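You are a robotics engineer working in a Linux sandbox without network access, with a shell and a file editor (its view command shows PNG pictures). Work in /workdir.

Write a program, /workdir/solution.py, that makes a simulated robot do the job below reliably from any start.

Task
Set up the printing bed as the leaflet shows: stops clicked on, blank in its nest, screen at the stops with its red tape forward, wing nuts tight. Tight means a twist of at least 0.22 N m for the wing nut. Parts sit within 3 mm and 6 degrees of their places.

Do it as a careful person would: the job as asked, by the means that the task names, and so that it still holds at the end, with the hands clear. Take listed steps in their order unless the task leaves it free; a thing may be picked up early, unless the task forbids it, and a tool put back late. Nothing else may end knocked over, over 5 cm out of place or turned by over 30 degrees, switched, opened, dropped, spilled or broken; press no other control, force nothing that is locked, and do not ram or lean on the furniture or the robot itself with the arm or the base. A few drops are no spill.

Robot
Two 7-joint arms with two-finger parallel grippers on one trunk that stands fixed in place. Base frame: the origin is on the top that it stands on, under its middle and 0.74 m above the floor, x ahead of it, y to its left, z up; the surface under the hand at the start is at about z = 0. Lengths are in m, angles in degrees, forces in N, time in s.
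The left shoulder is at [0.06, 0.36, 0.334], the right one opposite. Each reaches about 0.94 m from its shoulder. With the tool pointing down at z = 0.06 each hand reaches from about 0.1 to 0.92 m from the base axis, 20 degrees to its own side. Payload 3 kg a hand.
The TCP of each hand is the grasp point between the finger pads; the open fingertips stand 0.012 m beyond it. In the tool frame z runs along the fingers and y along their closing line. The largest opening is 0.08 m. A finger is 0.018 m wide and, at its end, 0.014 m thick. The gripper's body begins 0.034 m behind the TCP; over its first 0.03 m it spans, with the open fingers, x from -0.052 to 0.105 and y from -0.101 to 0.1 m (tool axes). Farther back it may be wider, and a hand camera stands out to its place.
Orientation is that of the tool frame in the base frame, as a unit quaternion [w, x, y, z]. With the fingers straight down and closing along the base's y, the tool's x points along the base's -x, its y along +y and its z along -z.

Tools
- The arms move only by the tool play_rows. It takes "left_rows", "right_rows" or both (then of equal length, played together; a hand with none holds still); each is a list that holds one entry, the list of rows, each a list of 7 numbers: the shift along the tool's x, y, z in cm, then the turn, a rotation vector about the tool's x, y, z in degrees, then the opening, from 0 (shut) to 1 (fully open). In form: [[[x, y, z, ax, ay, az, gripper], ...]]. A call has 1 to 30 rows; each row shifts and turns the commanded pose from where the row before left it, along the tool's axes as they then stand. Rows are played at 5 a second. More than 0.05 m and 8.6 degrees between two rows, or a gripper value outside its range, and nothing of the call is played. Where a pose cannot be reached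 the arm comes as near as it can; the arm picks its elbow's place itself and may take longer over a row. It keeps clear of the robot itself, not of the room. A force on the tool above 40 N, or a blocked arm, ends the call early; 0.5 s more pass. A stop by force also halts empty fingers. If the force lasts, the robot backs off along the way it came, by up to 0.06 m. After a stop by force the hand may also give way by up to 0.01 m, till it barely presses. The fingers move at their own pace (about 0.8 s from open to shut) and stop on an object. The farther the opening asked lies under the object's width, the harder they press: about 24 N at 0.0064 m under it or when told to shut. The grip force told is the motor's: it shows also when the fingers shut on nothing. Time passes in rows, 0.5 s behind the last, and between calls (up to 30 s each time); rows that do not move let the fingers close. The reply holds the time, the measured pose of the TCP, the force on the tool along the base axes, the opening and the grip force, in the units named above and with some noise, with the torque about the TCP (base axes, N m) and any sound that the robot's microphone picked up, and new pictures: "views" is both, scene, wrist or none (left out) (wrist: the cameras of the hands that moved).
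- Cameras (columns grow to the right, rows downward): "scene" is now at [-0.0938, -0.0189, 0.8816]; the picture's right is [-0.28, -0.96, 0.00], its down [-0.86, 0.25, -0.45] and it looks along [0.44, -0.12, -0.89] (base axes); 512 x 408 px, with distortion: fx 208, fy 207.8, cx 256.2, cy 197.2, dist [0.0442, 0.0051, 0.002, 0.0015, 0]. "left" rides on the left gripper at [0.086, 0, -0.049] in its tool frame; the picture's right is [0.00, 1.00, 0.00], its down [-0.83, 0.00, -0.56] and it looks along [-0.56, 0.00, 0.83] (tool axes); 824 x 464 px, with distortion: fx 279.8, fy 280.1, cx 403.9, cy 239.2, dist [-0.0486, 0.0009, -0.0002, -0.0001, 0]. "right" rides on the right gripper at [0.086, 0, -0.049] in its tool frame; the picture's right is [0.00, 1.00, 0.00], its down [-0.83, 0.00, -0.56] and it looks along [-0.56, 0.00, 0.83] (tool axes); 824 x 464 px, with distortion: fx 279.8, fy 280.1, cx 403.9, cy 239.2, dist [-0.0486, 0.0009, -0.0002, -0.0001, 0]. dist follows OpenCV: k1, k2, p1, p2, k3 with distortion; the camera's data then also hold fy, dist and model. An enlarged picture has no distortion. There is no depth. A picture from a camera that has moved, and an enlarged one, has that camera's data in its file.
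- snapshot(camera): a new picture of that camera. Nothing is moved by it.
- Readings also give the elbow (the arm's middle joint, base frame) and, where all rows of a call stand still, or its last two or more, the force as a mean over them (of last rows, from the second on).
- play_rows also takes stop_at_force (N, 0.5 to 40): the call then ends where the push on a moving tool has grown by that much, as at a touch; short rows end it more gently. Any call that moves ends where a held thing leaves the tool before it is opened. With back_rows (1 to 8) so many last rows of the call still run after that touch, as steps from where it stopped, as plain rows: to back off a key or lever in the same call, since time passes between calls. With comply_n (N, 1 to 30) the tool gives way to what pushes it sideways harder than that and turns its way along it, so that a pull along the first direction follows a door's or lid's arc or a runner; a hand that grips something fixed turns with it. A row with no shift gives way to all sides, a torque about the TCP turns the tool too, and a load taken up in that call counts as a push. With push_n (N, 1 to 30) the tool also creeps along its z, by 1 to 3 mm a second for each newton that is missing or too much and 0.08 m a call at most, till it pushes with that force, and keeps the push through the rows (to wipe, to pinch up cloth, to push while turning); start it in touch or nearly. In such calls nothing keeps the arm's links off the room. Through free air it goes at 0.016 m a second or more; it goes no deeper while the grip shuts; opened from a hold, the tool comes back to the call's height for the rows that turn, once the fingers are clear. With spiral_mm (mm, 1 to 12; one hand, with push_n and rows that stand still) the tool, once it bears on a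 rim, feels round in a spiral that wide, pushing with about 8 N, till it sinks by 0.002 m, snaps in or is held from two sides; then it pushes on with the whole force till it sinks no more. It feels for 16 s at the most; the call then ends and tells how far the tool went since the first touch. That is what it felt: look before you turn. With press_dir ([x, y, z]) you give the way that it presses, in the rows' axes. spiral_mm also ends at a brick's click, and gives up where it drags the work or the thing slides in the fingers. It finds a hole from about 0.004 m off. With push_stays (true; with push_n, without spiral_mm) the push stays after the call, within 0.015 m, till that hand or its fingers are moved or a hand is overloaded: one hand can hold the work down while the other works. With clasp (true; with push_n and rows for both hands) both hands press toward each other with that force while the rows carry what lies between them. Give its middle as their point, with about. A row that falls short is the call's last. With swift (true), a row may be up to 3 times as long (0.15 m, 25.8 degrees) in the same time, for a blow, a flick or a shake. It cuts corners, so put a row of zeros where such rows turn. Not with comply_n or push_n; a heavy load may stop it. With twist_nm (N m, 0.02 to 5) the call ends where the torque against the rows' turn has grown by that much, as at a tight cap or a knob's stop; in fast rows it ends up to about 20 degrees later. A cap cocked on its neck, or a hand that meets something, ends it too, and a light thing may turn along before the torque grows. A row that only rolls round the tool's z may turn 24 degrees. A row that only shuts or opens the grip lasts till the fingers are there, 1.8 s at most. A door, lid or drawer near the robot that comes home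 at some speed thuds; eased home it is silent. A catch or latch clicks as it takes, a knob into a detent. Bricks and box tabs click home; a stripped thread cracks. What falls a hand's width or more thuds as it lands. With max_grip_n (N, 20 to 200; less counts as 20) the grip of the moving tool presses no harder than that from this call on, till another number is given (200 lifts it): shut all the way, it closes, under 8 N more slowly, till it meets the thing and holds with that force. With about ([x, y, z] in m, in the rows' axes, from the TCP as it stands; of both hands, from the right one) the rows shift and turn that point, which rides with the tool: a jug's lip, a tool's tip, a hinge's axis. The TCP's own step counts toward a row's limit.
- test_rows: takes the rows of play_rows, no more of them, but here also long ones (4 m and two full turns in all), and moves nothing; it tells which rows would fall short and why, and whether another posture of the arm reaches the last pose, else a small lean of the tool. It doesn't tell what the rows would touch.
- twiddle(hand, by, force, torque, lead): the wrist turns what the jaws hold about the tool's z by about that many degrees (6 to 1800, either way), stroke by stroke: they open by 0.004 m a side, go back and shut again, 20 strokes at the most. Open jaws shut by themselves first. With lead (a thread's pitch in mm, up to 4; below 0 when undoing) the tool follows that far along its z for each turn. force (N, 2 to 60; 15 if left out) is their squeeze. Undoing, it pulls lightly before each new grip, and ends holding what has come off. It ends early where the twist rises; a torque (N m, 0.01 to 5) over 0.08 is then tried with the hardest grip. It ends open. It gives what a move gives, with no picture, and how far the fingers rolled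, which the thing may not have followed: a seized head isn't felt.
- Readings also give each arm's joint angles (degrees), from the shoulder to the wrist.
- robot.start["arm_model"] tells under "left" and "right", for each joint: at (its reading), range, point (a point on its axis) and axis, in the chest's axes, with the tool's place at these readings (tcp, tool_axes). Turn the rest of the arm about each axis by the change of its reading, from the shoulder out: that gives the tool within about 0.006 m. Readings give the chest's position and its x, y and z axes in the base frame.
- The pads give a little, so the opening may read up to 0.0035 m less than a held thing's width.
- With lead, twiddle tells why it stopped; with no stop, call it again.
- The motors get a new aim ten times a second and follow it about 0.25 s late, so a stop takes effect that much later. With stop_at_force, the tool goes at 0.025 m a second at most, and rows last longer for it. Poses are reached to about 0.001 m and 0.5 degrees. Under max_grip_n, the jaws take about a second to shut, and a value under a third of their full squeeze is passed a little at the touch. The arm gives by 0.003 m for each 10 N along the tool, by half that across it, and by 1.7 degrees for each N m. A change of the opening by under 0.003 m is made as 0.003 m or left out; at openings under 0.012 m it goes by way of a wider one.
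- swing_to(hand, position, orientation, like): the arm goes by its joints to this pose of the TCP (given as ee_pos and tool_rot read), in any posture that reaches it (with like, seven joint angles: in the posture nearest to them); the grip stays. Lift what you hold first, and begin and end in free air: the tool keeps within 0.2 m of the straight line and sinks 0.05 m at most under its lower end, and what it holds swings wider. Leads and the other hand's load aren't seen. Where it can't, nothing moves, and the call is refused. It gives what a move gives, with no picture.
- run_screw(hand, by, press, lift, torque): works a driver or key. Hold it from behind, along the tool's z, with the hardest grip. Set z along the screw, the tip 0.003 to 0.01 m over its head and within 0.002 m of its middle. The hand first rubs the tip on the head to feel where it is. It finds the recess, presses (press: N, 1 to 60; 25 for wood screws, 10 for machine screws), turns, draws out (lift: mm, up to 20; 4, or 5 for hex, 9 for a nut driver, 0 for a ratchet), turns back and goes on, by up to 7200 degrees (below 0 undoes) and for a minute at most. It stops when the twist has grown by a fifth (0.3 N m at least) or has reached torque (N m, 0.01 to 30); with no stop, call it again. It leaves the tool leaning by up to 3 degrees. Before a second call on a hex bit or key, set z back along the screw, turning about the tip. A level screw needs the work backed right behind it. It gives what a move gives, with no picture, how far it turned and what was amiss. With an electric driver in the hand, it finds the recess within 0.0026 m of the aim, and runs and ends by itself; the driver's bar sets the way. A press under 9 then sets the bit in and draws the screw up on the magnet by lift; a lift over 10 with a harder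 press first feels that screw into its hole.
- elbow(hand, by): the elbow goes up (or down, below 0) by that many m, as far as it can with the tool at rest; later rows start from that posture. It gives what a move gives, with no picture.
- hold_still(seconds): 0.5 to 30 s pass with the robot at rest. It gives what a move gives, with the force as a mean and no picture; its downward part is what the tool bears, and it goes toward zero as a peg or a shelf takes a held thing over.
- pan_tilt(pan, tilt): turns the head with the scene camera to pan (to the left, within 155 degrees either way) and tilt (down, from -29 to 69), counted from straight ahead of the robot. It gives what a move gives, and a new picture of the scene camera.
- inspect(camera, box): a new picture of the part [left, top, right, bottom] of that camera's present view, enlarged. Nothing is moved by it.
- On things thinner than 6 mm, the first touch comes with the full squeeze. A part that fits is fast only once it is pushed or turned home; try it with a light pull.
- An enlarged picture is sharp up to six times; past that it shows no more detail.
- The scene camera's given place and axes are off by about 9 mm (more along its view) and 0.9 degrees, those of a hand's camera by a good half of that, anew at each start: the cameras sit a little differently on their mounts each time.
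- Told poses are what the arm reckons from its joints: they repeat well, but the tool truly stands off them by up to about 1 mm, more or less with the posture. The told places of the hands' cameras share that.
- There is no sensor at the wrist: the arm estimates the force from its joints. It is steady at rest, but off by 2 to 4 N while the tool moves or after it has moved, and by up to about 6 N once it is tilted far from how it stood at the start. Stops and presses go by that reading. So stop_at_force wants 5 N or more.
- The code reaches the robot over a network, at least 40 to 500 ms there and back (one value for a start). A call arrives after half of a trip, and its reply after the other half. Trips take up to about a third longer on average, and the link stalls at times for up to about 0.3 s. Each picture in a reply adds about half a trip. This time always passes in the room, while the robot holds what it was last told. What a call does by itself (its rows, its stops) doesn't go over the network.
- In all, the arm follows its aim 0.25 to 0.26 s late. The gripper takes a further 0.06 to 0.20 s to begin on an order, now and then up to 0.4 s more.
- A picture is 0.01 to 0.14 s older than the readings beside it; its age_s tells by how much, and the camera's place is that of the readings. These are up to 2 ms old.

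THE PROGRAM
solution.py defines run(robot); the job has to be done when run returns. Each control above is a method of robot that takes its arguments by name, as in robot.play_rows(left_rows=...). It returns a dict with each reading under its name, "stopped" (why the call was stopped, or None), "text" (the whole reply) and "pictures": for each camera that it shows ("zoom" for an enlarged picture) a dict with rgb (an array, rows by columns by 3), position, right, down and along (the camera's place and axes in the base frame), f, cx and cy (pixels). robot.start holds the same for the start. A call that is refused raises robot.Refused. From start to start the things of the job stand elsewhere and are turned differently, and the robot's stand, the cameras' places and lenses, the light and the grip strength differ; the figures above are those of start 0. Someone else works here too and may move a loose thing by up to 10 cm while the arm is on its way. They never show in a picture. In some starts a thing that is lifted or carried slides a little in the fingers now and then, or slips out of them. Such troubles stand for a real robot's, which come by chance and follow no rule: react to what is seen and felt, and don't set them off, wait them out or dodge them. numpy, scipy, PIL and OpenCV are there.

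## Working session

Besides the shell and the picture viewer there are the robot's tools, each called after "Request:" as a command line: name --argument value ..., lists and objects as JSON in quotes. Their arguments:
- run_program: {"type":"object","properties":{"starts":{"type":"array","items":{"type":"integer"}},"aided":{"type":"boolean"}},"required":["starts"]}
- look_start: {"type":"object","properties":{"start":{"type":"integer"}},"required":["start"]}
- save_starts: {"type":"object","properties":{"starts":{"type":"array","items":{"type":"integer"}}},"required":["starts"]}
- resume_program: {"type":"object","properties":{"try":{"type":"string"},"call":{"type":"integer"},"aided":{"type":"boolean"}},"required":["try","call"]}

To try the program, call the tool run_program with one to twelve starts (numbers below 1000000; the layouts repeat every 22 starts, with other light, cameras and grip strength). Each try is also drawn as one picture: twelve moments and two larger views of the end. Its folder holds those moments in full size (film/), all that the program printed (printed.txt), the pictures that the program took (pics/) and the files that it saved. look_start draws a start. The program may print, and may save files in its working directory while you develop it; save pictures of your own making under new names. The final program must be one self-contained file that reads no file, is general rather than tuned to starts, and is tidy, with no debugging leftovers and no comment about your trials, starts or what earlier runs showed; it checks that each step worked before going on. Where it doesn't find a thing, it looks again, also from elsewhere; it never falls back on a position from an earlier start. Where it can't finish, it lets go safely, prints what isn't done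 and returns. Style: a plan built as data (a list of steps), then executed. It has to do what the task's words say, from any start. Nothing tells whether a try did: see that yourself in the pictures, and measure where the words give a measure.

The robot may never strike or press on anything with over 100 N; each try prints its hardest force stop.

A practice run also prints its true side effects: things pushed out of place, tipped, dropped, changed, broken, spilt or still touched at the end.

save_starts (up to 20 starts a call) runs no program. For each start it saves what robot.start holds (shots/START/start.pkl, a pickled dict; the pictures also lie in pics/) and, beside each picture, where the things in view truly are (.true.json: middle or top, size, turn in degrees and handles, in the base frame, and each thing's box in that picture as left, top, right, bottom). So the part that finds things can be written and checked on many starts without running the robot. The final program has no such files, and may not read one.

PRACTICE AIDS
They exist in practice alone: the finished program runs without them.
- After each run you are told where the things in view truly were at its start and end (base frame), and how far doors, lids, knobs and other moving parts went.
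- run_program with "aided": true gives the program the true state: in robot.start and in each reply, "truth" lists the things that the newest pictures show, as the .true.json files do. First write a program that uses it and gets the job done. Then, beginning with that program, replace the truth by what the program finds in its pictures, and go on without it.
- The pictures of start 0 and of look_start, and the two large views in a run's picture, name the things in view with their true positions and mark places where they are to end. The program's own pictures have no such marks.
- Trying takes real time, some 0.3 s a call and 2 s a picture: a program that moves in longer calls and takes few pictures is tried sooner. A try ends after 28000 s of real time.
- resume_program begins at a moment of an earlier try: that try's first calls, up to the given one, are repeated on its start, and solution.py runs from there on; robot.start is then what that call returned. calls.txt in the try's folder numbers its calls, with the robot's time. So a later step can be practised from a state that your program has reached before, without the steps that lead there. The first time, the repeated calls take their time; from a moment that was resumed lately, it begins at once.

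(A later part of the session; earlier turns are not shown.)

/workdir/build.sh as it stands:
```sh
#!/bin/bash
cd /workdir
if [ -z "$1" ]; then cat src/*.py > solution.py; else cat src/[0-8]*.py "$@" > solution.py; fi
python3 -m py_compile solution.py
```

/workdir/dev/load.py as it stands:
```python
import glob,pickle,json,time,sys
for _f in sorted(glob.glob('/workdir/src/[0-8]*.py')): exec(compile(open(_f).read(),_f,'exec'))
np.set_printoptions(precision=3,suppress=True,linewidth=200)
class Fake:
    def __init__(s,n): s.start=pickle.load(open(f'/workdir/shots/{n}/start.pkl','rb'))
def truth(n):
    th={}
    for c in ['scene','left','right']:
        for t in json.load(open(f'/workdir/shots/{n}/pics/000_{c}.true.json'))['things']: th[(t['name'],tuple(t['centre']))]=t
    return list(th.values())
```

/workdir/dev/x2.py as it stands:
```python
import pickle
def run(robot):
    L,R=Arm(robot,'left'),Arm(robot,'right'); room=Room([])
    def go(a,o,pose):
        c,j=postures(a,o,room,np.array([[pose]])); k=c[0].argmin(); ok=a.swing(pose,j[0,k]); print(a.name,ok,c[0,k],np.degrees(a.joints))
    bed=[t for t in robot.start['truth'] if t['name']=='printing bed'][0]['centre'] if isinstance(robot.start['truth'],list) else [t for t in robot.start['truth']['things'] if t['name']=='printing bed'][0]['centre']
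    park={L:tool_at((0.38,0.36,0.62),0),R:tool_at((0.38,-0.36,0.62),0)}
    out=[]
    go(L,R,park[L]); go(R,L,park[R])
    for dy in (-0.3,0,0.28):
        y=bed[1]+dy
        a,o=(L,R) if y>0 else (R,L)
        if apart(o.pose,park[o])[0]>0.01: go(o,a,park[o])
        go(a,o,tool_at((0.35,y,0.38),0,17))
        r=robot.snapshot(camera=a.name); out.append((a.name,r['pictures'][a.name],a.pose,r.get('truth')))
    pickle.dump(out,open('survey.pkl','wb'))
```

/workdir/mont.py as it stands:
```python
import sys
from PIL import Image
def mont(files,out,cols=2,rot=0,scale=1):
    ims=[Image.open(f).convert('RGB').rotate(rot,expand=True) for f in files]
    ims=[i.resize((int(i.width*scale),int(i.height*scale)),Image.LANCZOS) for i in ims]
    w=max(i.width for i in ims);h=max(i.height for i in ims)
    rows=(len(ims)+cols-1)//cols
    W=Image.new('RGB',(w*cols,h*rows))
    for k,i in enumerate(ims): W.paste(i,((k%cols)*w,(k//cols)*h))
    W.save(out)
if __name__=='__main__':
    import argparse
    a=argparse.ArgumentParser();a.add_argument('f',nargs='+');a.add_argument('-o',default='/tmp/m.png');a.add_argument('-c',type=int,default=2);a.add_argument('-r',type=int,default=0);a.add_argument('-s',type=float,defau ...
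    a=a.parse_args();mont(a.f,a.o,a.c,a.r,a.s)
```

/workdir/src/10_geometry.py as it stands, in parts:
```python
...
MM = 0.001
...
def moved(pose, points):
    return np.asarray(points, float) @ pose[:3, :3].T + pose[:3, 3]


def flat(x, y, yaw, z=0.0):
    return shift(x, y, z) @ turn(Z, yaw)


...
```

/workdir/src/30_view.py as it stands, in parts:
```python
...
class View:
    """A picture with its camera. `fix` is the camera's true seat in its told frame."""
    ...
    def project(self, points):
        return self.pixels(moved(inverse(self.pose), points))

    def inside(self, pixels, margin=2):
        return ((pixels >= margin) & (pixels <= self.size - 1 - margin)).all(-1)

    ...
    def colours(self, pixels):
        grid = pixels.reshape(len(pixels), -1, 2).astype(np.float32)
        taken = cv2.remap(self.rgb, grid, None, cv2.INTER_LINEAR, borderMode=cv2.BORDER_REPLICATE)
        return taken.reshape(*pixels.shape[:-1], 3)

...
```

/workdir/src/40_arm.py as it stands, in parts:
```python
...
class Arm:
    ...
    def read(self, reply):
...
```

Request:
run_program --starts '[0,1,2,3,4,5]' --aided true

```text
start 0: the program ran to its end; ended at 13 s after 9 calls; force stops 0; side effects: none; picture: runs/010_start0/film.png
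truly, at the start (base frame, m): printing bed middle [0.355, -0.13, 0.037], turned -90.0 degrees; sign blank middle [0.248, 0.138, 0.015], turned -63.0 degrees; printing screen middle [0.423, -0.454, 0.01], turned -95.0 degrees; clamp strap middle [0.163, -0.073, 0.005], turned -144.0 degrees; clamp strap middle [0.477, 0.141, 0.005], turned -77.0 degrees; register stop middle [0.221, 0.015, 0.01], turned -12.0 degrees; register stop middle [0.355, 0.099, 0.01], turned 99.0 degrees; register stop middle [0.482, 0.203, 0.01], turned -82.0 degrees; wing nut middle [0.202, -0.206, 0.008], turned -52.0 degrees; wing nut middle [0.298, -0.373, 0.008], turned 17.0 degrees; printing leaflet middle [0.655, -0.19, 0.133], turned -88.0 degrees; reflective tape roll middle [0.62, -0.55, 0.013], turned 180.0 degrees; reflective tape roll middle [0.7, -0.48, 0.013], turned 180.0 degrees; reflective tape roll middle [0.61, -0.67, 0.013], turned 180.0 degrees; reflective tape roll middle [0.72, -0.6, 0.013], turned 180.0 degrees
truly, at the end (base frame, m): printing bed middle [0.355, -0.13, 0.037], turned -90.0 degrees; sign blank middle [0.248, 0.138, 0.015], turned -63.0 degrees; printing screen middle [0.423, -0.454, 0.01], turned -95.0 degrees; clamp strap middle [0.163, -0.073, 0.005], turned -144.0 degrees; clamp strap middle [0.477, 0.141, 0.005], turned -77.0 degrees; register stop middle [0.221, 0.015, 0.01], turned -12.0 degrees; register stop middle [0.355, 0.099, 0.01], turned 99.0 degrees; register stop middle [0.482, 0.203, 0.01], turned -82.0 degrees; wing nut middle [0.202, -0.206, 0.008], turned -52.0 degrees; wing nut middle [0.298, -0.373, 0.008], turned 17.0 degrees
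left True 0.012835064789538608 [-13.3 -35.5   7.4 108.6   4.8 106.5  -6. ]
right True 0.012824187246843373 [-13.5 -35.7   7.6 108.9   4.8 106.2  -6.1]
right True 0.11983271122819154 [-13.3 -35.8   1.6 143.2  -2.4  89.4 -11.7]
right True 0.08138013869709992 [ 14.1 -25.5  16.9 134.3  15.2  85.7  25.4]
right True 0.012824187246843373 [-13.5 -35.6   7.5 108.7   4.9 106.5  -6. ]
left True 0.08625521358010844 [ 11.7 -27.3  16.7 135.8  14.8  86.4  22.6]

start 1: the program ran to its end; ended at 14 s after 9 calls; force stops 0; side effects: none; picture: runs/010_start1/film.png
truly, at the start (base frame, m): printing bed middle [0.355, -0.13, 0.037], turned -90.0 degrees; sign blank middle [0.251, 0.137, 0.015], turned -76.0 degrees; printing screen middle [0.438, -0.44, 0.01], turned -121.0 degrees; clamp strap middle [0.376, 0.178, 0.005], turned 131.0 degrees; clamp strap middle [0.282, 0.255, 0.005], turned -22.0 degrees; register stop middle [0.436, 0.087, 0.01], turned 101.0 degrees; register stop middle [0.381, 0.1, 0.01], turned -50.0 degrees; register stop middle [0.464, 0.184, 0.01], turned -105.0 degrees; wing nut middle [0.263, -0.373, 0.008], turned 89.0 degrees; printing leaflet middle [0.642, -0.017, 0.133], turned -80.0 degrees; reflective tape roll middle [0.62, -0.55, 0.013], turned 180.0 degrees; reflective tape roll middle [0.7, -0.48, 0.013], turned 180.0 degrees; reflective tape roll middle [0.61, -0.67, 0.013], turned 180.0 degrees; reflective tape roll middle [0.72, -0.6, 0.013], turned 180.0 degrees
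truly, at the end (base frame, m): printing bed middle [0.355, -0.13, 0.037], turned -90.0 degrees; sign blank middle [0.251, 0.137, 0.015], turned -76.0 degrees; printing screen middle [0.438, -0.44, 0.01], turned -121.0 degrees; clamp strap middle [0.376, 0.178, 0.005], turned 131.0 degrees; clamp strap middle [0.282, 0.255, 0.005], turned -22.0 degrees; register stop middle [0.436, 0.087, 0.01], turned 101.0 degrees; register stop middle [0.381, 0.1, 0.01], turned -50.0 degrees; register stop middle [0.464, 0.184, 0.01], turned -105.0 degrees; wing nut middle [0.263, -0.373, 0.008], turned 89.0 degrees; wing nut middle [0.23, -0.504, 0.008], turned -34.0 degrees; printing leaflet middle [0.642, -0.017, 0.133], turned -80.0 degrees
left True 0.012781050905641772 [-13.5 -35.5   7.5 108.6   4.8 106.6  -6. ]
right True 0.012872635611416577 [-13.1 -35.7   7.4 109.    4.5 106.1  -5.6]
right True 0.11973568724396419 [-12.4 -35.9   0.8 143.2  -2.8  89.2 -11.4]
right True 0.08154582939183144 [ 13.9 -25.6  17.2 134.4  15.   85.5  25.2]
right True 0.012872635611416577 [-13.6 -35.6   7.7 108.7   4.6 106.4  -6.2]
left True 0.08603646674208017 [ 12.  -27.4  16.5 135.9  14.6  86.3  22.9]

start 2: the program ran to its end; ended at 11 s after 9 calls; force stops 0; side effects: none; picture: runs/010_start2/film.png
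truly, at the start (base frame, m): printing bed middle [0.334, -0.082, 0.037], turned 10.0 degrees; sign blank middle [0.257, 0.128, 0.015], turned -115.0 degrees; printing screen middle [0.394, -0.406, 0.01], turned 83.0 degrees; clamp strap middle [0.44, 0.137, 0.005], turned 17.0 degrees; clamp strap middle [0.526, 0.092, 0.005], turned -33.0 degrees; register stop middle [0.364, 0.082, 0.01], turned -88.0 degrees; register stop middle [0.373, 0.125, 0.01], turned -72.0 degrees; register stop middle [0.5, 0.262, 0.01], turned 144.0 degrees; wing nut middle [0.258, -0.298, 0.008], turned 109.0 degrees; wing nut middle [0.183, -0.356, 0.008], turned -7.0 degrees; printing leaflet middle [0.679, -0.08, 0.133], turned -90.0 degrees; reflective tape roll middle [0.62, -0.5, 0.013], turned -180.0 degrees; reflective tape roll middle [0.7, -0.43, 0.013], turned -180.0 degrees
truly, at the end (base frame, m): printing bed middle [0.334, -0.082, 0.037], turned 10.0 degrees; sign blank middle [0.257, 0.128, 0.015], turned -115.0 degrees; printing screen middle [0.394, -0.406, 0.01], turned 83.0 degrees; clamp strap middle [0.44, 0.137, 0.005], turned 17.0 degrees; clamp strap middle [0.526, 0.092, 0.005], turned -33.0 degrees; register stop middle [0.364, 0.082, 0.01], turned -88.0 degrees; register stop middle [0.373, 0.125, 0.01], turned -72.0 degrees; register stop middle [0.5, 0.262, 0.01], turned 144.0 degrees; wing nut middle [0.258, -0.298, 0.008], turned 109.0 degrees; wing nut middle [0.183, -0.356, 0.008], turned -7.0 degrees
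left True 0.012835022918112334 [-13.5 -35.5   7.6 108.6   4.7 106.5  -5.7]
right True 0.0128157709360182 [-13.4 -35.8   7.6 108.9   4.6 106.3  -5.7]
right True 0.08796233270283933 [-14.9 -37.8   9.2 144.1   3.2  90.   -8.6]
right True 0.07452759916302912 [ 17.4 -20.4  18.9 129.9  16.1  84.   30.8]
right True 0.0128157709360182 [-13.4 -35.6   7.6 108.8   4.6 106.4  -6.2]
left True 0.0917746025333482 [  6.6 -31.6  15.4 139.1  13.4  88.1  16.4]

start 3: the program ran to its end; ended at 16 s after 9 calls; force stops 0; side effects: none; picture: runs/010_start3/film.png
truly, at the start (base frame, m): printing bed middle [0.355, -0.13, 0.037], turned -90.0 degrees; sign blank middle [0.283, 0.164, 0.015], turned -88.0 degrees; printing screen middle [0.44, -0.422, 0.01], turned -177.0 degrees; clamp strap middle [0.132, -0.036, 0.005], turned 149.0 degrees; clamp strap middle [0.506, 0.07, 0.005], turned 84.0 degrees; register stop middle [0.32, 0.07, 0.01], turned 177.0 degrees; register stop middle [0.274, 0.049, 0.01], turned -151.0 degrees; register stop middle [0.442, 0.107, 0.01], turned 165.0 degrees; wing nut middle [0.296, -0.363, 0.008], turned -3.0 degrees; wing nut middle [0.226, -0.49, 0.008], turned 141.0 degrees; printing leaflet middle [0.681, -0.096, 0.133], turned -90.0 degrees; reflective tape roll middle [0.62, -0.55, 0.013], turned -180.0 degrees; reflective tape roll middle [0.7, -0.48, 0.013], turned -180.0 degrees; reflective tape roll middle [0.61, -0.67, 0.013], turned -180.0 degrees
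truly, at the end (base frame, m): printing bed middle [0.355, -0.13, 0.037], turned -90.0 degrees; sign blank middle [0.283, 0.164, 0.015], turned -88.0 degrees; printing screen middle [0.44, -0.422, 0.01], turned -177.0 degrees; clamp strap middle [0.132, -0.036, 0.005], turned 149.0 degrees; clamp strap middle [0.506, 0.07, 0.005], turned 84.0 degrees; register stop middle [0.32, 0.07, 0.01], turned 177.0 degrees; register stop middle [0.274, 0.049, 0.01], turned -151.0 degrees; register stop middle [0.442, 0.107, 0.01], turned 165.0 degrees; wing nut middle [0.296, -0.363, 0.008], turned -3.0 degrees; wing nut middle [0.226, -0.49, 0.008], turned 141.0 degrees
left True 0.012798893571962143 [-13.4 -35.6   7.5 108.7   4.8 106.5  -5.7]
right True 0.012876393780879507 [-13.4 -35.4   7.7 108.5   4.5 106.7  -5.8]
right True 0.11982636628890177 [-12.4 -35.9   0.9 143.1  -2.8  89.4 -11.4]
right True 0.08155672063078795 [ 13.7 -25.5  17.3 134.3  15.2  85.7  25.4]
right True 0.012876393780879507 [-13.5 -35.5   7.7 108.6   4.7 106.6  -5.9]
left True 0.08585642037980692 [ 11.6 -27.4  16.7 135.8  14.9  86.5  22.5]

start 4: the program ran to its end; ended at 14 s after 9 calls; force stops 0; side effects: none; picture: runs/010_start4/film.png
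truly, at the start (base frame, m): printing bed middle [0.361, -0.112, 0.037], turned 86.0 degrees; sign blank middle [0.268, 0.155, 0.015], turned -105.0 degrees; printing screen middle [0.455, -0.428, 0.01], turned -82.0 degrees; clamp strap middle [0.101, 0.059, 0.005], turned 28.0 degrees; clamp strap middle [0.519, 0.058, 0.005], turned -173.0 degrees; register stop middle [0.343, 0.065, 0.01], turned 165.0 degrees; register stop middle [0.455, 0.108, 0.01], turned 148.0 degrees; register stop middle [0.349, 0.105, 0.01], turned -38.0 degrees; wing nut middle [0.316, -0.339, 0.008], turned 100.0 degrees; printing leaflet middle [0.677, -0.127, 0.133], turned -90.0 degrees; reflective tape roll middle [0.62, -0.55, 0.013], turned -180.0 degrees; reflective tape roll middle [0.61, -0.67, 0.013], turned -180.0 degrees; reflective tape roll middle [0.7, -0.48, 0.013], turned -180.0 degrees; reflective tape roll middle [0.72, -0.6, 0.013], turned -180.0 degrees
truly, at the end (base frame, m): printing bed middle [0.361, -0.112, 0.037], turned 86.0 degrees; sign blank middle [0.268, 0.155, 0.015], turned -105.0 degrees; printing screen middle [0.455, -0.428, 0.01], turned -82.0 degrees; clamp strap middle [0.101, 0.059, 0.005], turned 28.0 degrees; clamp strap middle [0.519, 0.058, 0.005], turned -173.0 degrees; register stop middle [0.343, 0.065, 0.01], turned 165.0 degrees; register stop middle [0.455, 0.108, 0.01], turned 148.0 degrees; register stop middle [0.349, 0.105, 0.01], turned -38.0 degrees; wing nut middle [0.225, -0.384, 0.008], turned -60.0 degrees; wing nut middle [0.316, -0.339, 0.008], turned 100.0 degrees
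left True 0.01282546100453884 [-13.5 -35.5   7.6 108.6   4.7 106.6  -5.9]
right True 0.012815311522896987 [-14.  -35.8   7.9 108.9   5.  106.3  -6. ]
right True 0.12260482353032015 [ -9.5 -36.4   0.9 143.5  -2.1  89.8  -8.7]
right True 0.07701683891081287 [ 15.2 -23.8  17.8 132.9  15.7  84.9  27.1]
right True 0.012815311522896987 [-13.5 -35.5   7.4 108.6   4.9 106.6  -6. ]
left True 0.08907161954819687 [  9.6 -29.1  16.5 137.1  14.4  87.2  20.4]

start 5: the program ran to its end; ended at 11 s after 8 calls; force stops 0; side effects: none; picture: runs/010_start5/film.png
truly, at the start (base frame, m): printing bed middle [0.325, 0.493, 0.037], turned 166.0 degrees; sign blank middle [0.303, 0.774, 0.015], turned -101.0 degrees; printing screen middle [0.444, 0.101, 0.01], turned -106.0 degrees; clamp strap middle [0.42, 0.775, 0.005], turned 80.0 degrees; clamp strap middle [0.52, 0.742, 0.005], turned 53.0 degrees; register stop middle [0.439, 0.663, 0.01], turned -50.0 degrees; register stop middle [0.418, 0.706, 0.01], turned -108.0 degrees; register stop middle [0.339, 0.868, 0.01], turned 111.0 degrees; wing nut middle [0.28, 0.323, 0.008], turned 92.0 degrees; wing nut middle [0.316, 0.212, 0.008], turned 132.0 degrees; reflective tape roll middle [0.62, 0.05, 0.013], turned 180.0 degrees; reflective tape roll middle [0.7, 0.12, 0.013], turned 180.0 degrees; reflective tape roll middle [0.61, -0.07, 0.013], turned 180.0 degrees; printing leaflet middle [0.679, 0.47, 0.133], turned -90.0 degrees; reflective tape roll middle [0.72, 0.0, 0.013], turned 180.0 degrees; reflective tape roll middle [0.71, -0.12, 0.013], turned 180.0 degrees
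truly, at the end (base frame, m): printing bed middle [0.325, 0.493, 0.037], turned 166.0 degrees; sign blank middle [0.303, 0.774, 0.015], turned -101.0 degrees; printing screen middle [0.444, 0.101, 0.01], turned -106.0 degrees; clamp strap middle [0.42, 0.775, 0.005], turned 80.0 degrees; clamp strap middle [0.52, 0.742, 0.005], turned 53.0 degrees; register stop middle [0.439, 0.663, 0.01], turned -50.0 degrees; register stop middle [0.418, 0.706, 0.01], turned -108.0 degrees; register stop middle [0.339, 0.868, 0.01], turned 111.0 degrees; wing nut middle [0.28, 0.323, 0.008], turned 92.0 degrees; wing nut middle [0.316, 0.212, 0.008], turned 132.0 degrees
left True 0.012734735770174244 [-14.7 -35.8   8.4 108.8   4.9 106.4  -6.5]
right True 0.01290705354735524 [-13.4 -35.6   7.5 108.7   4.8 106.4  -5.8]
left True 0.09162527318005942 [  7.  -31.3  15.9 138.8  13.5  87.8  16.9]
left True 0.10611309880742649 [-22.  -32.5   0.8 140.9  -5.4  87.5 -20.3]
left True 0.06952301801975704 [-47.   -2.7  -3.  113.3 -13.1  80.8 -46.5]
```

```bash
cd /workdir; ls runs; python3 mont.py $(for d in $(ls -d runs/* | tail -6 | sed -n '2p;5p;6p'); do ls $d/pics/*.png | grep -v 000_ | sed -n '1p;3p'; done) -c 2
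```

```text
003_start0
004_start0
005_start0
006_start0
007_start0
008_start0
009_start0
010_start0
010_start1
010_start2
010_start3
010_start4
010_start5
```

View /tmp/m.png

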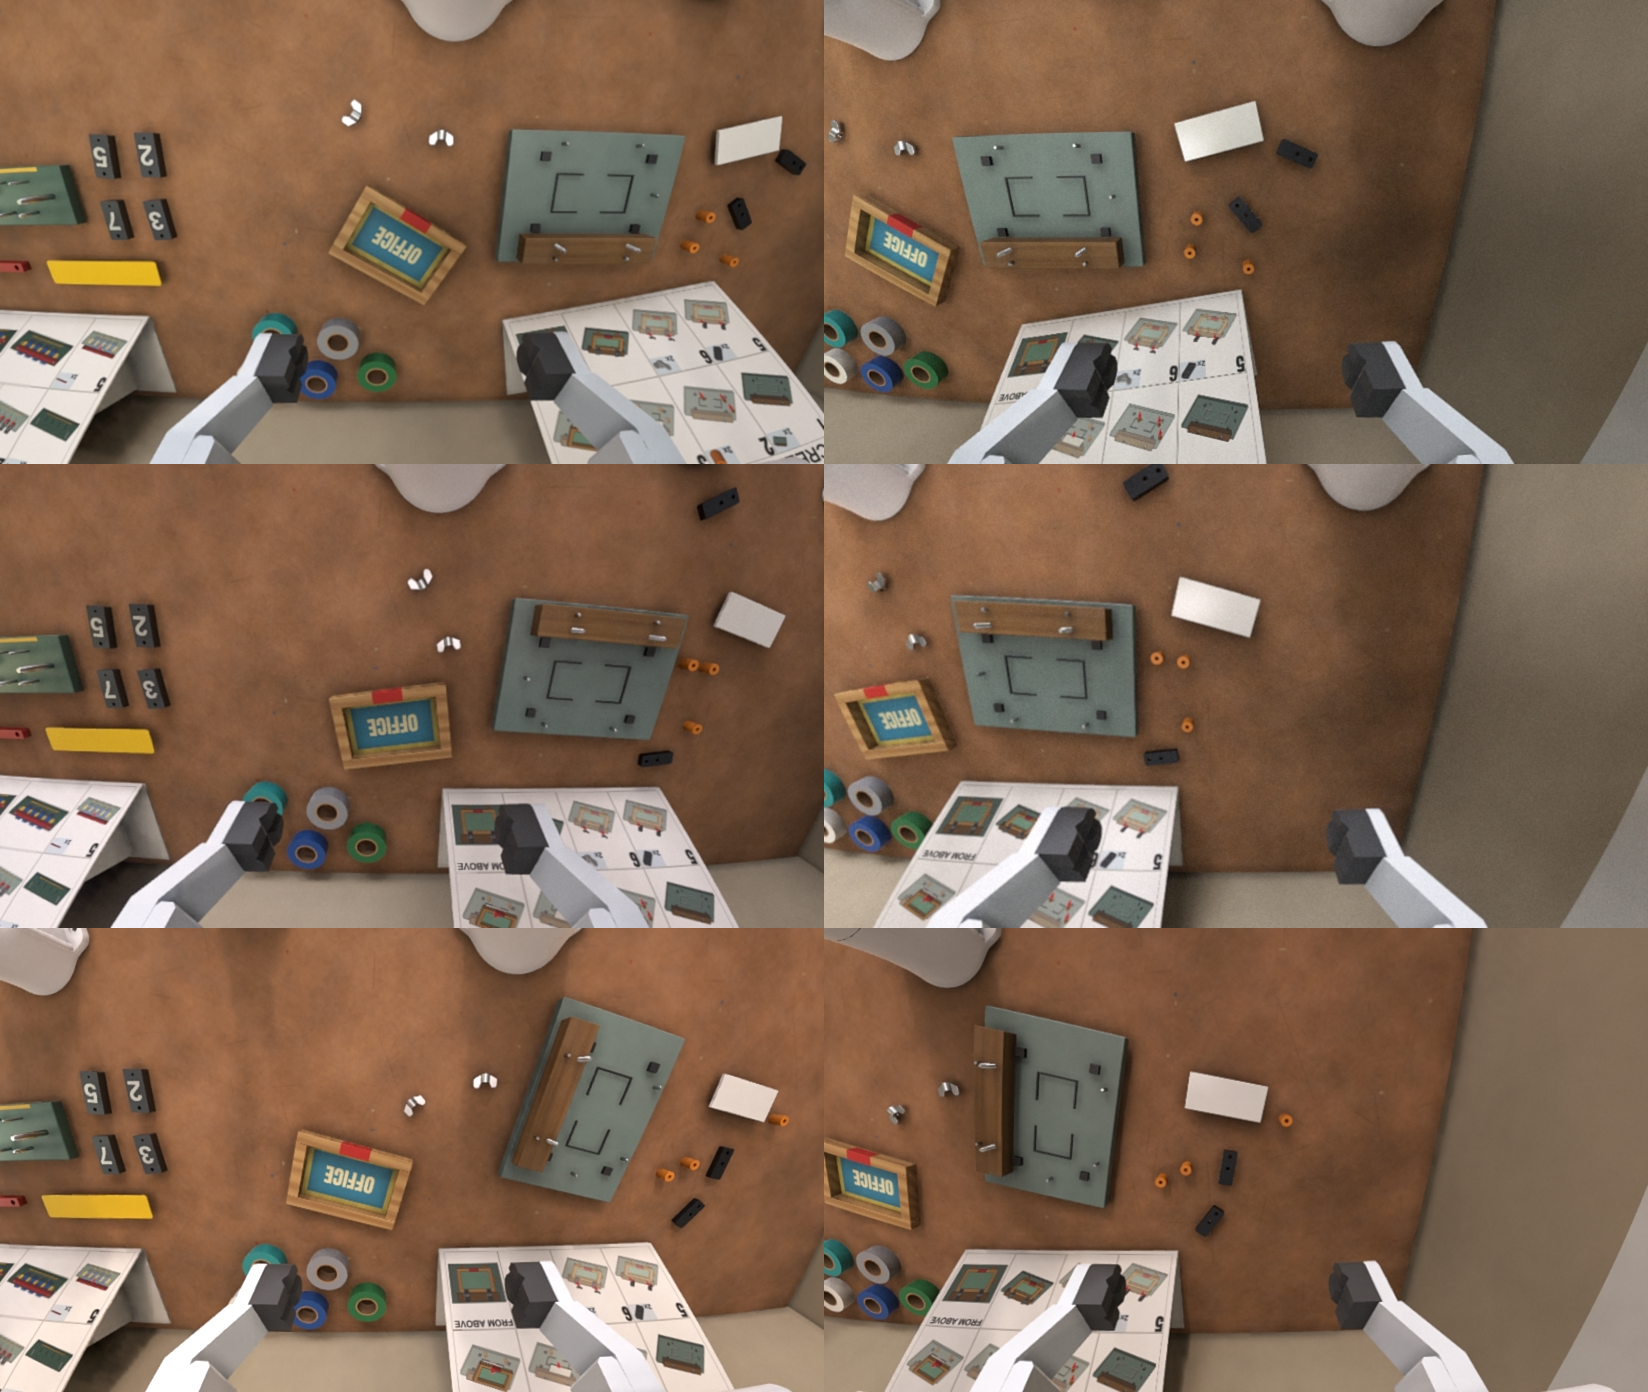

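```bash
cd /workdir; sed -i 's/; print(a.name,ok,c\[0,k\],np.degrees(a.joints))//' dev/x2.py; ./build.sh dev/x2.py
```

```text
(no output)
```

Request:
run_program --starts '[6,7,9,10,12,15,19,20]' --aided true

```text
start 6: the program ran to its end; ended at 14 s after 9 calls; force stops 0; side effects: none; picture: runs/011_start6/film.png
truly, at the start (base frame, m): printing bed middle [0.414, -0.137, 0.037], turned -1.0 degrees; sign blank middle [0.264, 0.113, 0.015], turned -88.0 degrees; printing screen middle [0.404, -0.405, 0.01], turned 45.0 degrees; clamp strap middle [0.17, 0.093, 0.005], turned 149.0 degrees; clamp strap middle [0.519, 0.189, 0.005], turned -74.0 degrees; register stop middle [0.261, 0.005, 0.01], turned 31.0 degrees; register stop middle [0.368, 0.049, 0.01], turned -116.0 degrees; register stop middle [0.424, 0.263, 0.01], turned -55.0 degrees; wing nut middle [0.153, -0.231, 0.008], turned 146.0 degrees; printing leaflet middle [0.679, -0.13, 0.133], turned -90.0 degrees; reflective tape roll middle [0.62, -0.55, 0.013], turned -180.0 degrees
truly, at the end (base frame, m): printing bed middle [0.414, -0.137, 0.037], turned -1.0 degrees; sign blank middle [0.264, 0.113, 0.015], turned -88.0 degrees; printing screen middle [0.404, -0.405, 0.01], turned 45.0 degrees; clamp strap middle [0.17, 0.093, 0.005], turned 149.0 degrees; clamp strap middle [0.519, 0.189, 0.005], turned -74.0 degrees; register stop middle [0.261, 0.005, 0.01], turned 31.0 degrees; register stop middle [0.368, 0.049, 0.01], turned -116.0 degrees; register stop middle [0.424, 0.263, 0.01], turned -55.0 degrees; wing nut middle [0.153, -0.231, 0.008], turned 146.0 degrees; wing nut middle [0.18, -0.406, 0.008], turned -65.0 degrees

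start 7: the program ran to its end; ended at 12 s after 9 calls; force stops 0; side effects: none; picture: runs/011_start7/film.png
truly, at the start (base frame, m): printing bed middle [0.428, -0.174, 0.037], turned -75.0 degrees; sign blank middle [0.238, 0.145, 0.015], turned -87.0 degrees; printing screen middle [0.392, -0.522, 0.01], turned -56.0 degrees; clamp strap middle [0.391, 0.312, 0.005], turned 157.0 degrees; clamp strap middle [0.48, 0.075, 0.005], turned -144.0 degrees; register stop middle [0.458, 0.158, 0.01], turned -117.0 degrees; wing nut middle [0.222, -0.263, 0.008], turned -50.0 degrees; printing leaflet middle [0.679, -0.13, 0.133], turned -90.0 degrees; reflective tape roll middle [0.62, -0.55, 0.013], turned -180.0 degrees; reflective tape roll middle [0.61, -0.67, 0.013], turned -180.0 degrees; reflective tape roll middle [0.7, -0.48, 0.013], turned -180.0 degrees; steel die middle [0.39, -0.84, 0.008], turned -87.0 degrees; reflective tape roll middle [0.72, -0.6, 0.013], turned -180.0 degrees; steel die middle [0.285, -0.83, 0.008], turned -93.0 degrees
truly, at the end (base frame, m): printing bed middle [0.428, -0.174, 0.037], turned -75.0 degrees; sign blank middle [0.238, 0.145, 0.015], turned -87.0 degrees; printing screen middle [0.392, -0.522, 0.01], turned -56.0 degrees; clamp strap middle [0.391, 0.312, 0.005], turned 157.0 degrees; clamp strap middle [0.48, 0.075, 0.005], turned -144.0 degrees; register stop middle [0.308, 0.026, 0.01], turned -159.0 degrees; register stop middle [0.232, 0.05, 0.01], turned -164.0 degrees; register stop middle [0.458, 0.158, 0.01], turned -117.0 degrees; wing nut middle [0.222, -0.263, 0.008], turned -50.0 degrees; wing nut middle [0.191, -0.384, 0.008], turned 170.0 degrees

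start 9: the program ran to its end; ended at 15 s after 9 calls; force stops 0; side effects: none; picture: runs/011_start9/film.png
truly, at the start (base frame, m): printing bed middle [0.401, -0.149, 0.037], turned 173.0 degrees; sign blank middle [0.256, 0.142, 0.015], turned -87.0 degrees; printing screen middle [0.387, -0.453, 0.01], turned -77.0 degrees; clamp strap middle [0.417, 0.272, 0.005], turned 14.0 degrees; clamp strap middle [0.494, 0.054, 0.005], turned 113.0 degrees; register stop middle [0.315, 0.085, 0.01], turned -137.0 degrees; register stop middle [0.408, 0.072, 0.01], turned -84.0 degrees; register stop middle [0.424, 0.168, 0.01], turned -173.0 degrees; wing nut middle [0.184, -0.267, 0.008], turned 120.0 degrees; wing nut middle [0.123, -0.252, 0.008], turned -106.0 degrees; printing leaflet middle [0.671, -0.087, 0.133], turned -88.0 degrees; reflective tape roll middle [0.62, -0.55, 0.013], turned 180.0 degrees; reflective tape roll middle [0.61, -0.67, 0.013], turned 180.0 degrees; reflective tape roll middle [0.7, -0.48, 0.013], turned 180.0 degrees
truly, at the end (base frame, m): printing bed middle [0.401, -0.149, 0.037], turned 173.0 degrees; sign blank middle [0.256, 0.142, 0.015], turned -87.0 degrees; printing screen middle [0.387, -0.453, 0.01], turned -77.0 degrees; clamp strap middle [0.417, 0.272, 0.005], turned 14.0 degrees; clamp strap middle [0.494, 0.054, 0.005], turned 113.0 degrees; register stop middle [0.315, 0.085, 0.01], turned -137.0 degrees; register stop middle [0.408, 0.072, 0.01], turned -84.0 degrees; register stop middle [0.424, 0.168, 0.01], turned -173.0 degrees; wing nut middle [0.184, -0.267, 0.008], turned 120.0 degrees; wing nut middle [0.123, -0.252, 0.008], turned -106.0 degrees

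start 10: the program ran to its end; ended at 15 s after 9 calls; force stops 0; side effects: none; picture: runs/011_start10/film.png
truly, at the start (base frame, m): printing bed middle [0.382, -0.036, 0.037], turned -171.0 degrees; sign blank middle [0.258, 0.249, 0.015], turned -86.0 degrees; printing screen middle [0.441, -0.338, 0.01], turned -20.0 degrees; clamp strap middle [0.124, 0.213, 0.005], turned -53.0 degrees; clamp strap middle [0.502, 0.236, 0.005], turned -162.0 degrees; register stop middle [0.407, 0.166, 0.01], turned 27.0 degrees; register stop middle [0.446, 0.259, 0.01], turned 71.0 degrees; register stop middle [0.438, 0.355, 0.01], turned 87.0 degrees; wing nut middle [0.098, -0.22, 0.008], turned 18.0 degrees; wing nut middle [0.24, -0.265, 0.008], turned 62.0 degrees; printing leaflet middle [0.68, -0.032, 0.133], turned -90.0 degrees; reflective tape roll middle [0.7, -0.38, 0.013], turned 180.0 degrees; reflective tape roll middle [0.62, -0.45, 0.013], turned 180.0 degrees; reflective tape roll middle [0.72, -0.5, 0.013], turned 180.0 degrees
truly, at the end (base frame, m): printing bed middle [0.382, -0.036, 0.037], turned -171.0 degrees; sign blank middle [0.258, 0.249, 0.015], turned -86.0 degrees; printing screen middle [0.441, -0.338, 0.01], turned -20.0 degrees; clamp strap middle [0.124, 0.213, 0.005], turned -53.0 degrees; clamp strap middle [0.502, 0.236, 0.005], turned -162.0 degrees; register stop middle [0.407, 0.166, 0.01], turned 27.0 degrees; register stop middle [0.446, 0.259, 0.01], turned 71.0 degrees; register stop middle [0.438, 0.355, 0.01], turned 87.0 degrees; wing nut middle [0.098, -0.22, 0.008], turned 18.0 degrees; wing nut middle [0.24, -0.265, 0.008], turned 62.0 degrees

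start 12: the program ran to its end; ended at 13 s after 9 calls; force stops 0; side effects: none; picture: runs/011_start12/film.png
truly, at the start (base frame, m): printing bed middle [0.358, -0.115, 0.037], turned -1.0 degrees; sign blank middle [0.259, 0.133, 0.015], turned -94.0 degrees; printing screen middle [0.397, -0.466, 0.01], turned -21.0 degrees; clamp strap middle [0.395, 0.182, 0.005], turned 16.0 degrees; clamp strap middle [0.571, 0.156, 0.005], turned 138.0 degrees; register stop middle [0.452, 0.051, 0.01], turned 178.0 degrees; register stop middle [0.26, 0.039, 0.01], turned -151.0 degrees; register stop middle [0.498, 0.229, 0.01], turned -161.0 degrees; wing nut middle [0.249, -0.397, 0.008], turned -10.0 degrees; printing leaflet middle [0.663, -0.144, 0.133], turned -91.0 degrees; reflective tape roll middle [0.62, -0.55, 0.013], turned -180.0 degrees
truly, at the end (base frame, m): printing bed middle [0.358, -0.115, 0.037], turned -1.0 degrees; sign blank middle [0.259, 0.133, 0.015], turned -94.0 degrees; printing screen middle [0.397, -0.466, 0.01], turned -21.0 degrees; clamp strap middle [0.395, 0.182, 0.005], turned 16.0 degrees; clamp strap middle [0.571, 0.156, 0.005], turned 138.0 degrees; register stop middle [0.452, 0.051, 0.01], turned 178.0 degrees; register stop middle [0.26, 0.039, 0.01], turned -151.0 degrees; register stop middle [0.498, 0.229, 0.01], turned -161.0 degrees; wing nut middle [0.249, -0.397, 0.008], turned -10.0 degrees; wing nut middle [0.214, -0.451, 0.008], turned -16.0 degrees

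start 15: the program ran to its end; ended at 13 s after 9 calls; force stops 0; side effects: none; picture: runs/011_start15/film.png
truly, at the start (base frame, m): printing bed middle [0.293, -0.158, 0.037], turned -174.0 degrees; sign blank middle [0.239, 0.046, 0.015], turned -56.0 degrees; printing screen middle [0.447, -0.428, 0.01], turned 67.0 degrees; clamp strap middle [0.496, -0.092, 0.005], turned -56.0 degrees; clamp strap middle [0.541, 0.18, 0.005], turned 92.0 degrees; register stop middle [0.357, 0.018, 0.01], turned 161.0 degrees; register stop middle [0.411, 0.106, 0.01], turned 129.0 degrees; register stop middle [0.434, 0.223, 0.01], turned -165.0 degrees; wing nut middle [0.309, -0.317, 0.008], turned -66.0 degrees; reflective tape roll middle [0.62, -0.55, 0.013], turned -180.0 degrees; printing leaflet middle [0.678, -0.186, 0.133], turned -90.0 degrees; reflective tape roll middle [0.7, -0.48, 0.013], turned -180.0 degrees; reflective tape roll middle [0.61, -0.67, 0.013], turned -180.0 degrees; reflective tape roll middle [0.72, -0.6, 0.013], turned -180.0 degrees
truly, at the end (base frame, m): printing bed middle [0.293, -0.158, 0.037], turned -174.0 degrees; sign blank middle [0.239, 0.046, 0.015], turned -56.0 degrees; printing screen middle [0.447, -0.428, 0.01], turned 67.0 degrees; clamp strap middle [0.496, -0.092, 0.005], turned -56.0 degrees; clamp strap middle [0.541, 0.18, 0.005], turned 92.0 degrees; register stop middle [0.357, 0.018, 0.01], turned 161.0 degrees; register stop middle [0.411, 0.106, 0.01], turned 129.0 degrees; register stop middle [0.434, 0.223, 0.01], turned -165.0 degrees; wing nut middle [0.309, -0.317, 0.008], turned -66.0 degrees; wing nut middle [0.235, -0.393, 0.008], turned -15.0 degrees

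start 19: the program ran to its end; ended at 13 s after 9 calls; force stops 0; side effects: none; picture: runs/011_start19/film.png
truly, at the start (base frame, m): printing bed middle [0.341, -0.179, 0.037], turned -1.0 degrees; sign blank middle [0.242, 0.157, 0.015], turned -122.0 degrees; printing screen middle [0.419, -0.456, 0.01], turned -175.0 degrees; clamp strap middle [0.535, 0.126, 0.005], turned 77.0 degrees; clamp strap middle [0.453, 0.024, 0.005], turned -101.0 degrees; register stop middle [0.307, -0.036, 0.01], turned -51.0 degrees; register stop middle [0.303, 0.057, 0.01], turned -47.0 degrees; register stop middle [0.427, 0.191, 0.01], turned -51.0 degrees; wing nut middle [0.356, -0.341, 0.008], turned 141.0 degrees; printing leaflet middle [0.663, -0.131, 0.133], turned -90.0 degrees; reflective tape roll middle [0.62, -0.55, 0.013], turned 180.0 degrees; reflective tape roll middle [0.7, -0.48, 0.013], turned 180.0 degrees; reflective tape roll middle [0.61, -0.67, 0.013], turned 180.0 degrees; reflective tape roll middle [0.72, -0.6, 0.013], turned 180.0 degrees
truly, at the end (base frame, m): printing bed middle [0.341, -0.179, 0.037], turned -1.0 degrees; sign blank middle [0.242, 0.157, 0.015], turned -122.0 degrees; printing screen middle [0.419, -0.456, 0.01], turned -175.0 degrees; clamp strap middle [0.535, 0.126, 0.005], turned 77.0 degrees; clamp strap middle [0.453, 0.024, 0.005], turned -101.0 degrees; register stop middle [0.307, -0.036, 0.01], turned -51.0 degrees; register stop middle [0.303, 0.057, 0.01], turned -47.0 degrees; register stop middle [0.427, 0.191, 0.01], turned -51.0 degrees; wing nut middle [0.356, -0.341, 0.008], turned 141.0 degrees; wing nut middle [0.267, -0.53, 0.008], turned 154.0 degrees

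start 20: the program ran to its end; ended at 12 s after 9 calls; force stops 0; side effects: none; picture: runs/011_start20/film.png
truly, at the start (base frame, m): printing bed middle [0.39, -0.137, 0.037], turned 167.0 degrees; sign blank middle [0.261, 0.079, 0.015], turned -73.0 degrees; printing screen middle [0.494, -0.503, 0.01], turned -90.0 degrees; clamp strap middle [0.419, 0.151, 0.005], turned 19.0 degrees; clamp strap middle [0.562, 0.166, 0.005], turned -129.0 degrees; register stop middle [0.532, 0.025, 0.01], turned -92.0 degrees; register stop middle [0.421, 0.032, 0.01], turned 85.0 degrees; register stop middle [0.376, 0.082, 0.01], turned -165.0 degrees; wing nut middle [0.18, -0.212, 0.008], turned 42.0 degrees; wing nut middle [0.381, -0.464, 0.008], turned 108.0 degrees; reflective tape roll middle [0.62, -0.55, 0.013], turned -180.0 degrees; printing leaflet middle [0.672, -0.164, 0.133], turned -90.0 degrees; reflective tape roll middle [0.61, -0.67, 0.013], turned -180.0 degrees; reflective tape roll middle [0.7, -0.48, 0.013], turned -180.0 degrees; reflective tape roll middle [0.72, -0.6, 0.013], turned -180.0 degrees; reflective tape roll middle [0.71, -0.72, 0.013], turned 180.0 degrees
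truly, at the end (base frame, m): printing bed middle [0.39, -0.137, 0.037], turned 167.0 degrees; sign blank middle [0.261, 0.079, 0.015], turned -73.0 degrees; printing screen middle [0.494, -0.503, 0.01], turned -90.0 degrees; clamp strap middle [0.419, 0.151, 0.005], turned 19.0 degrees; clamp strap middle [0.562, 0.166, 0.005], turned -129.0 degrees; register stop middle [0.532, 0.025, 0.01], turned -92.0 degrees; register stop middle [0.421, 0.032, 0.01], turned 85.0 degrees; register stop middle [0.376, 0.082, 0.01], turned -165.0 degrees; wing nut middle [0.18, -0.212, 0.008], turned 42.0 degrees; wing nut middle [0.381, -0.464, 0.008], turned 108.0 degrees
```

```bash
cd /workdir; cat >> dev/load.py <<'EOF'
def surveys():
    out={}
    for f in sorted(glob.glob('/workdir/runs/01[01]_start*/survey.pkl')):
        out[int(f.split('start')[1].split('/')[0])]=pickle.load(open(f,'rb'))
    return dict(sorted(out.items()))
def things_of(S):
    th={}
    for s in S:
        T=s[3] if isinstance(s[3],list) else s[3]['things']
        for t in T: th[(t['name'],tuple(t['centre']))]=t
    return list(th.values())
EOF
cat > dev/col.py <<'EOF'
exec(open('/workdir/dev/load.py').read())
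rows={}
for n,S in surveys().items():
    T=things_of(S)
    for name,pic,pose,_ in (S[0],S[2]):
        v=View(pic); L=np.log(v.rgb+8); ab=np.stack([L[...,0]-L[...,1],L[...,2]-L[...,1],L[...,1]],-1)
        warm=ab[20:300][(ab[20:300,:,0]-ab[20:300,:,1])>np.median(ab[20:300,:,0]-ab[20:300,:,1])*0.7]
        ref=np.median(warm,0)
        def at(key,P):
            uv=v.project(np.array([P]))
            if v.inside(uv,20)[0] and uv[0,1]<320:
                c=np.log(v.colours(uv)[0]+8); rows.setdefault(key,[]).append(np.array([c[0]-c[1],c[2]-c[1],c[1]])-ref)
        rows.setdefault('ref',[]).append(ref)
        for t in T:
            p=flat(*t['centre'][:2],t['yaw'])
            k=t['name']
            if k=='printing bed':
                for q in ((0,-12,21),(110,-50,21),(0,-80,21)): at('bed',moved(p,np.array(q)*MM))
                at('rail',moved(p,np.array((0,78,47))*MM))
            if k=='sign blank': at('blank',moved(p,[0,0,0.017]))
            if k=='printing screen':
                at('blue',moved(p,[0,0.028,0.001]));at('tape',moved(p,[0,-0.056,0.02]));at('frame',moved(p,[0.086,0,0.02]))
            if k=='clamp strap': at('strap',moved(p,[0,-0.015,0.01]))
            if k=='register stop': at('stopside',moved(p,[0,0,0.008])); at('stoptop',moved(p,[0.006,0,0.02]))
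            if k=='wing nut': at('nut',moved(p,[0,0,0.012]))
            if k=='printing leaflet': at('leaf',moved(p,[0,-0.088,0.012]))
        for P in [(0.15,y,0) for y in (-0.7,-0.6,-0.15,0.2)]+[(0.35,0.45,0),(0.4,-0.68,0)]: at('bench',P)
        if n in (0,1,3,4,6,7,9): at('wall',(0.3,0.55,0.05))
for k,r in rows.items():
    r=np.array(r); g=-(r[:,0]+r[:,1])/2; w=(r[:,0]-r[:,1])/2
    print(f'{k:9}',len(r),'a',np.percentile(r[:,0],[2,50,98]).round(2),'b',np.percentile(r[:,1],[2,50,98]).round(2),'L',np.percentile(r[:,2],[2,50,98]).round(2),'green',np.percentile(g,[2,50,98]).round(2),'warm',np.percentile(w,[2,50,98]).round(2))
EOF
python3 dev/col.py
```

```text
ref       28 a [0.3  0.34 0.39] b [-0.45 -0.34 -0.29] L [4.31 4.51 4.66] green [-0.03  0.01  0.03] warm [0.3  0.35 0.42]
bed       84 a [-0.43 -0.41 -0.39] b [0.25 0.26 0.27] L [0.02 0.27 0.45] green [0.06 0.07 0.08] warm [-0.34 -0.33 -0.32]
rail      28 a [-0.04 -0.02 -0.01] b [-0.09 -0.05 -0.03] L [-0.37 -0.12  0.07] green [0.02 0.04 0.05] warm [0.   0.01 0.04]
blank     28 a [-0.32 -0.29 -0.28] b [0.27 0.29 0.3 ] L [0.67 0.78 0.96] green [-0.    0.    0.02] warm [-0.31 -0.29 -0.28]
blue      28 a [-0.91 -0.8  -0.08] b [-0.08  0.45  0.48] L [-0.08  0.22  0.51] green [0.05 0.17 0.22] warm [-0.69 -0.62 -0.04]
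tape      27 a [-0.04  0.7   0.8 ] b [0.07 0.22 0.36] L [-0.66 -0.36  0.13] green [-0.51 -0.46 -0.11] warm [-0.17  0.24  0.3 ]
frame     26 a [-0.68 -0.05  0.  ] b [-0.16 -0.07  0.41] L [-0.27  0.26  0.58] green [0.02 0.07 0.14] warm [-0.55  0.01  0.07]
strap     54 a [-0.34 -0.3  -0.03] b [0.05 0.34 0.38] L [-1.27 -0.72 -0.2 ] green [-0.04 -0.02  0.01] warm [-0.35 -0.33 -0.04]
stopside  84 a [0.09 0.19 0.3 ] b [-0.8  -0.44 -0.14] L [-0.61 -0.06  0.35] green [0.03 0.12 0.26] warm [0.12 0.31 0.54]
stoptop   84 a [0.02 0.12 0.28] b [-0.76 -0.23 -0.01] L [-0.53 -0.08  0.28] green [-0.01  0.06  0.24] warm [0.01 0.18 0.52]
nut       53 a [-0.32 -0.27  0.01] b [-0.01  0.28  0.34] L [-0.42  0.32  0.9 ] green [-0.03 -0.01  0.01] warm [-0.33 -0.27  0.01]
leaf      7 a [-0.29 -0.28 -0.25] b [0.27 0.28 0.32] L [0.05 0.59 0.67] green [-0.02 -0.01  0.  ] warm [-0.31 -0.28 -0.26]
bench     107 a [-0.03 -0.    0.03] b [-0.07  0.01  0.04] L [-0.48  0.09  0.3 ] green [-0.01 -0.    0.05] warm [-0.03 -0.    0.04]
wall      7 a [-0.21 -0.2  -0.19] b [0.14 0.15 0.16] L [-0.06  0.08  0.13] green [0.02 0.02 0.03] warm [-0.18 -0.17 -0.17]
```

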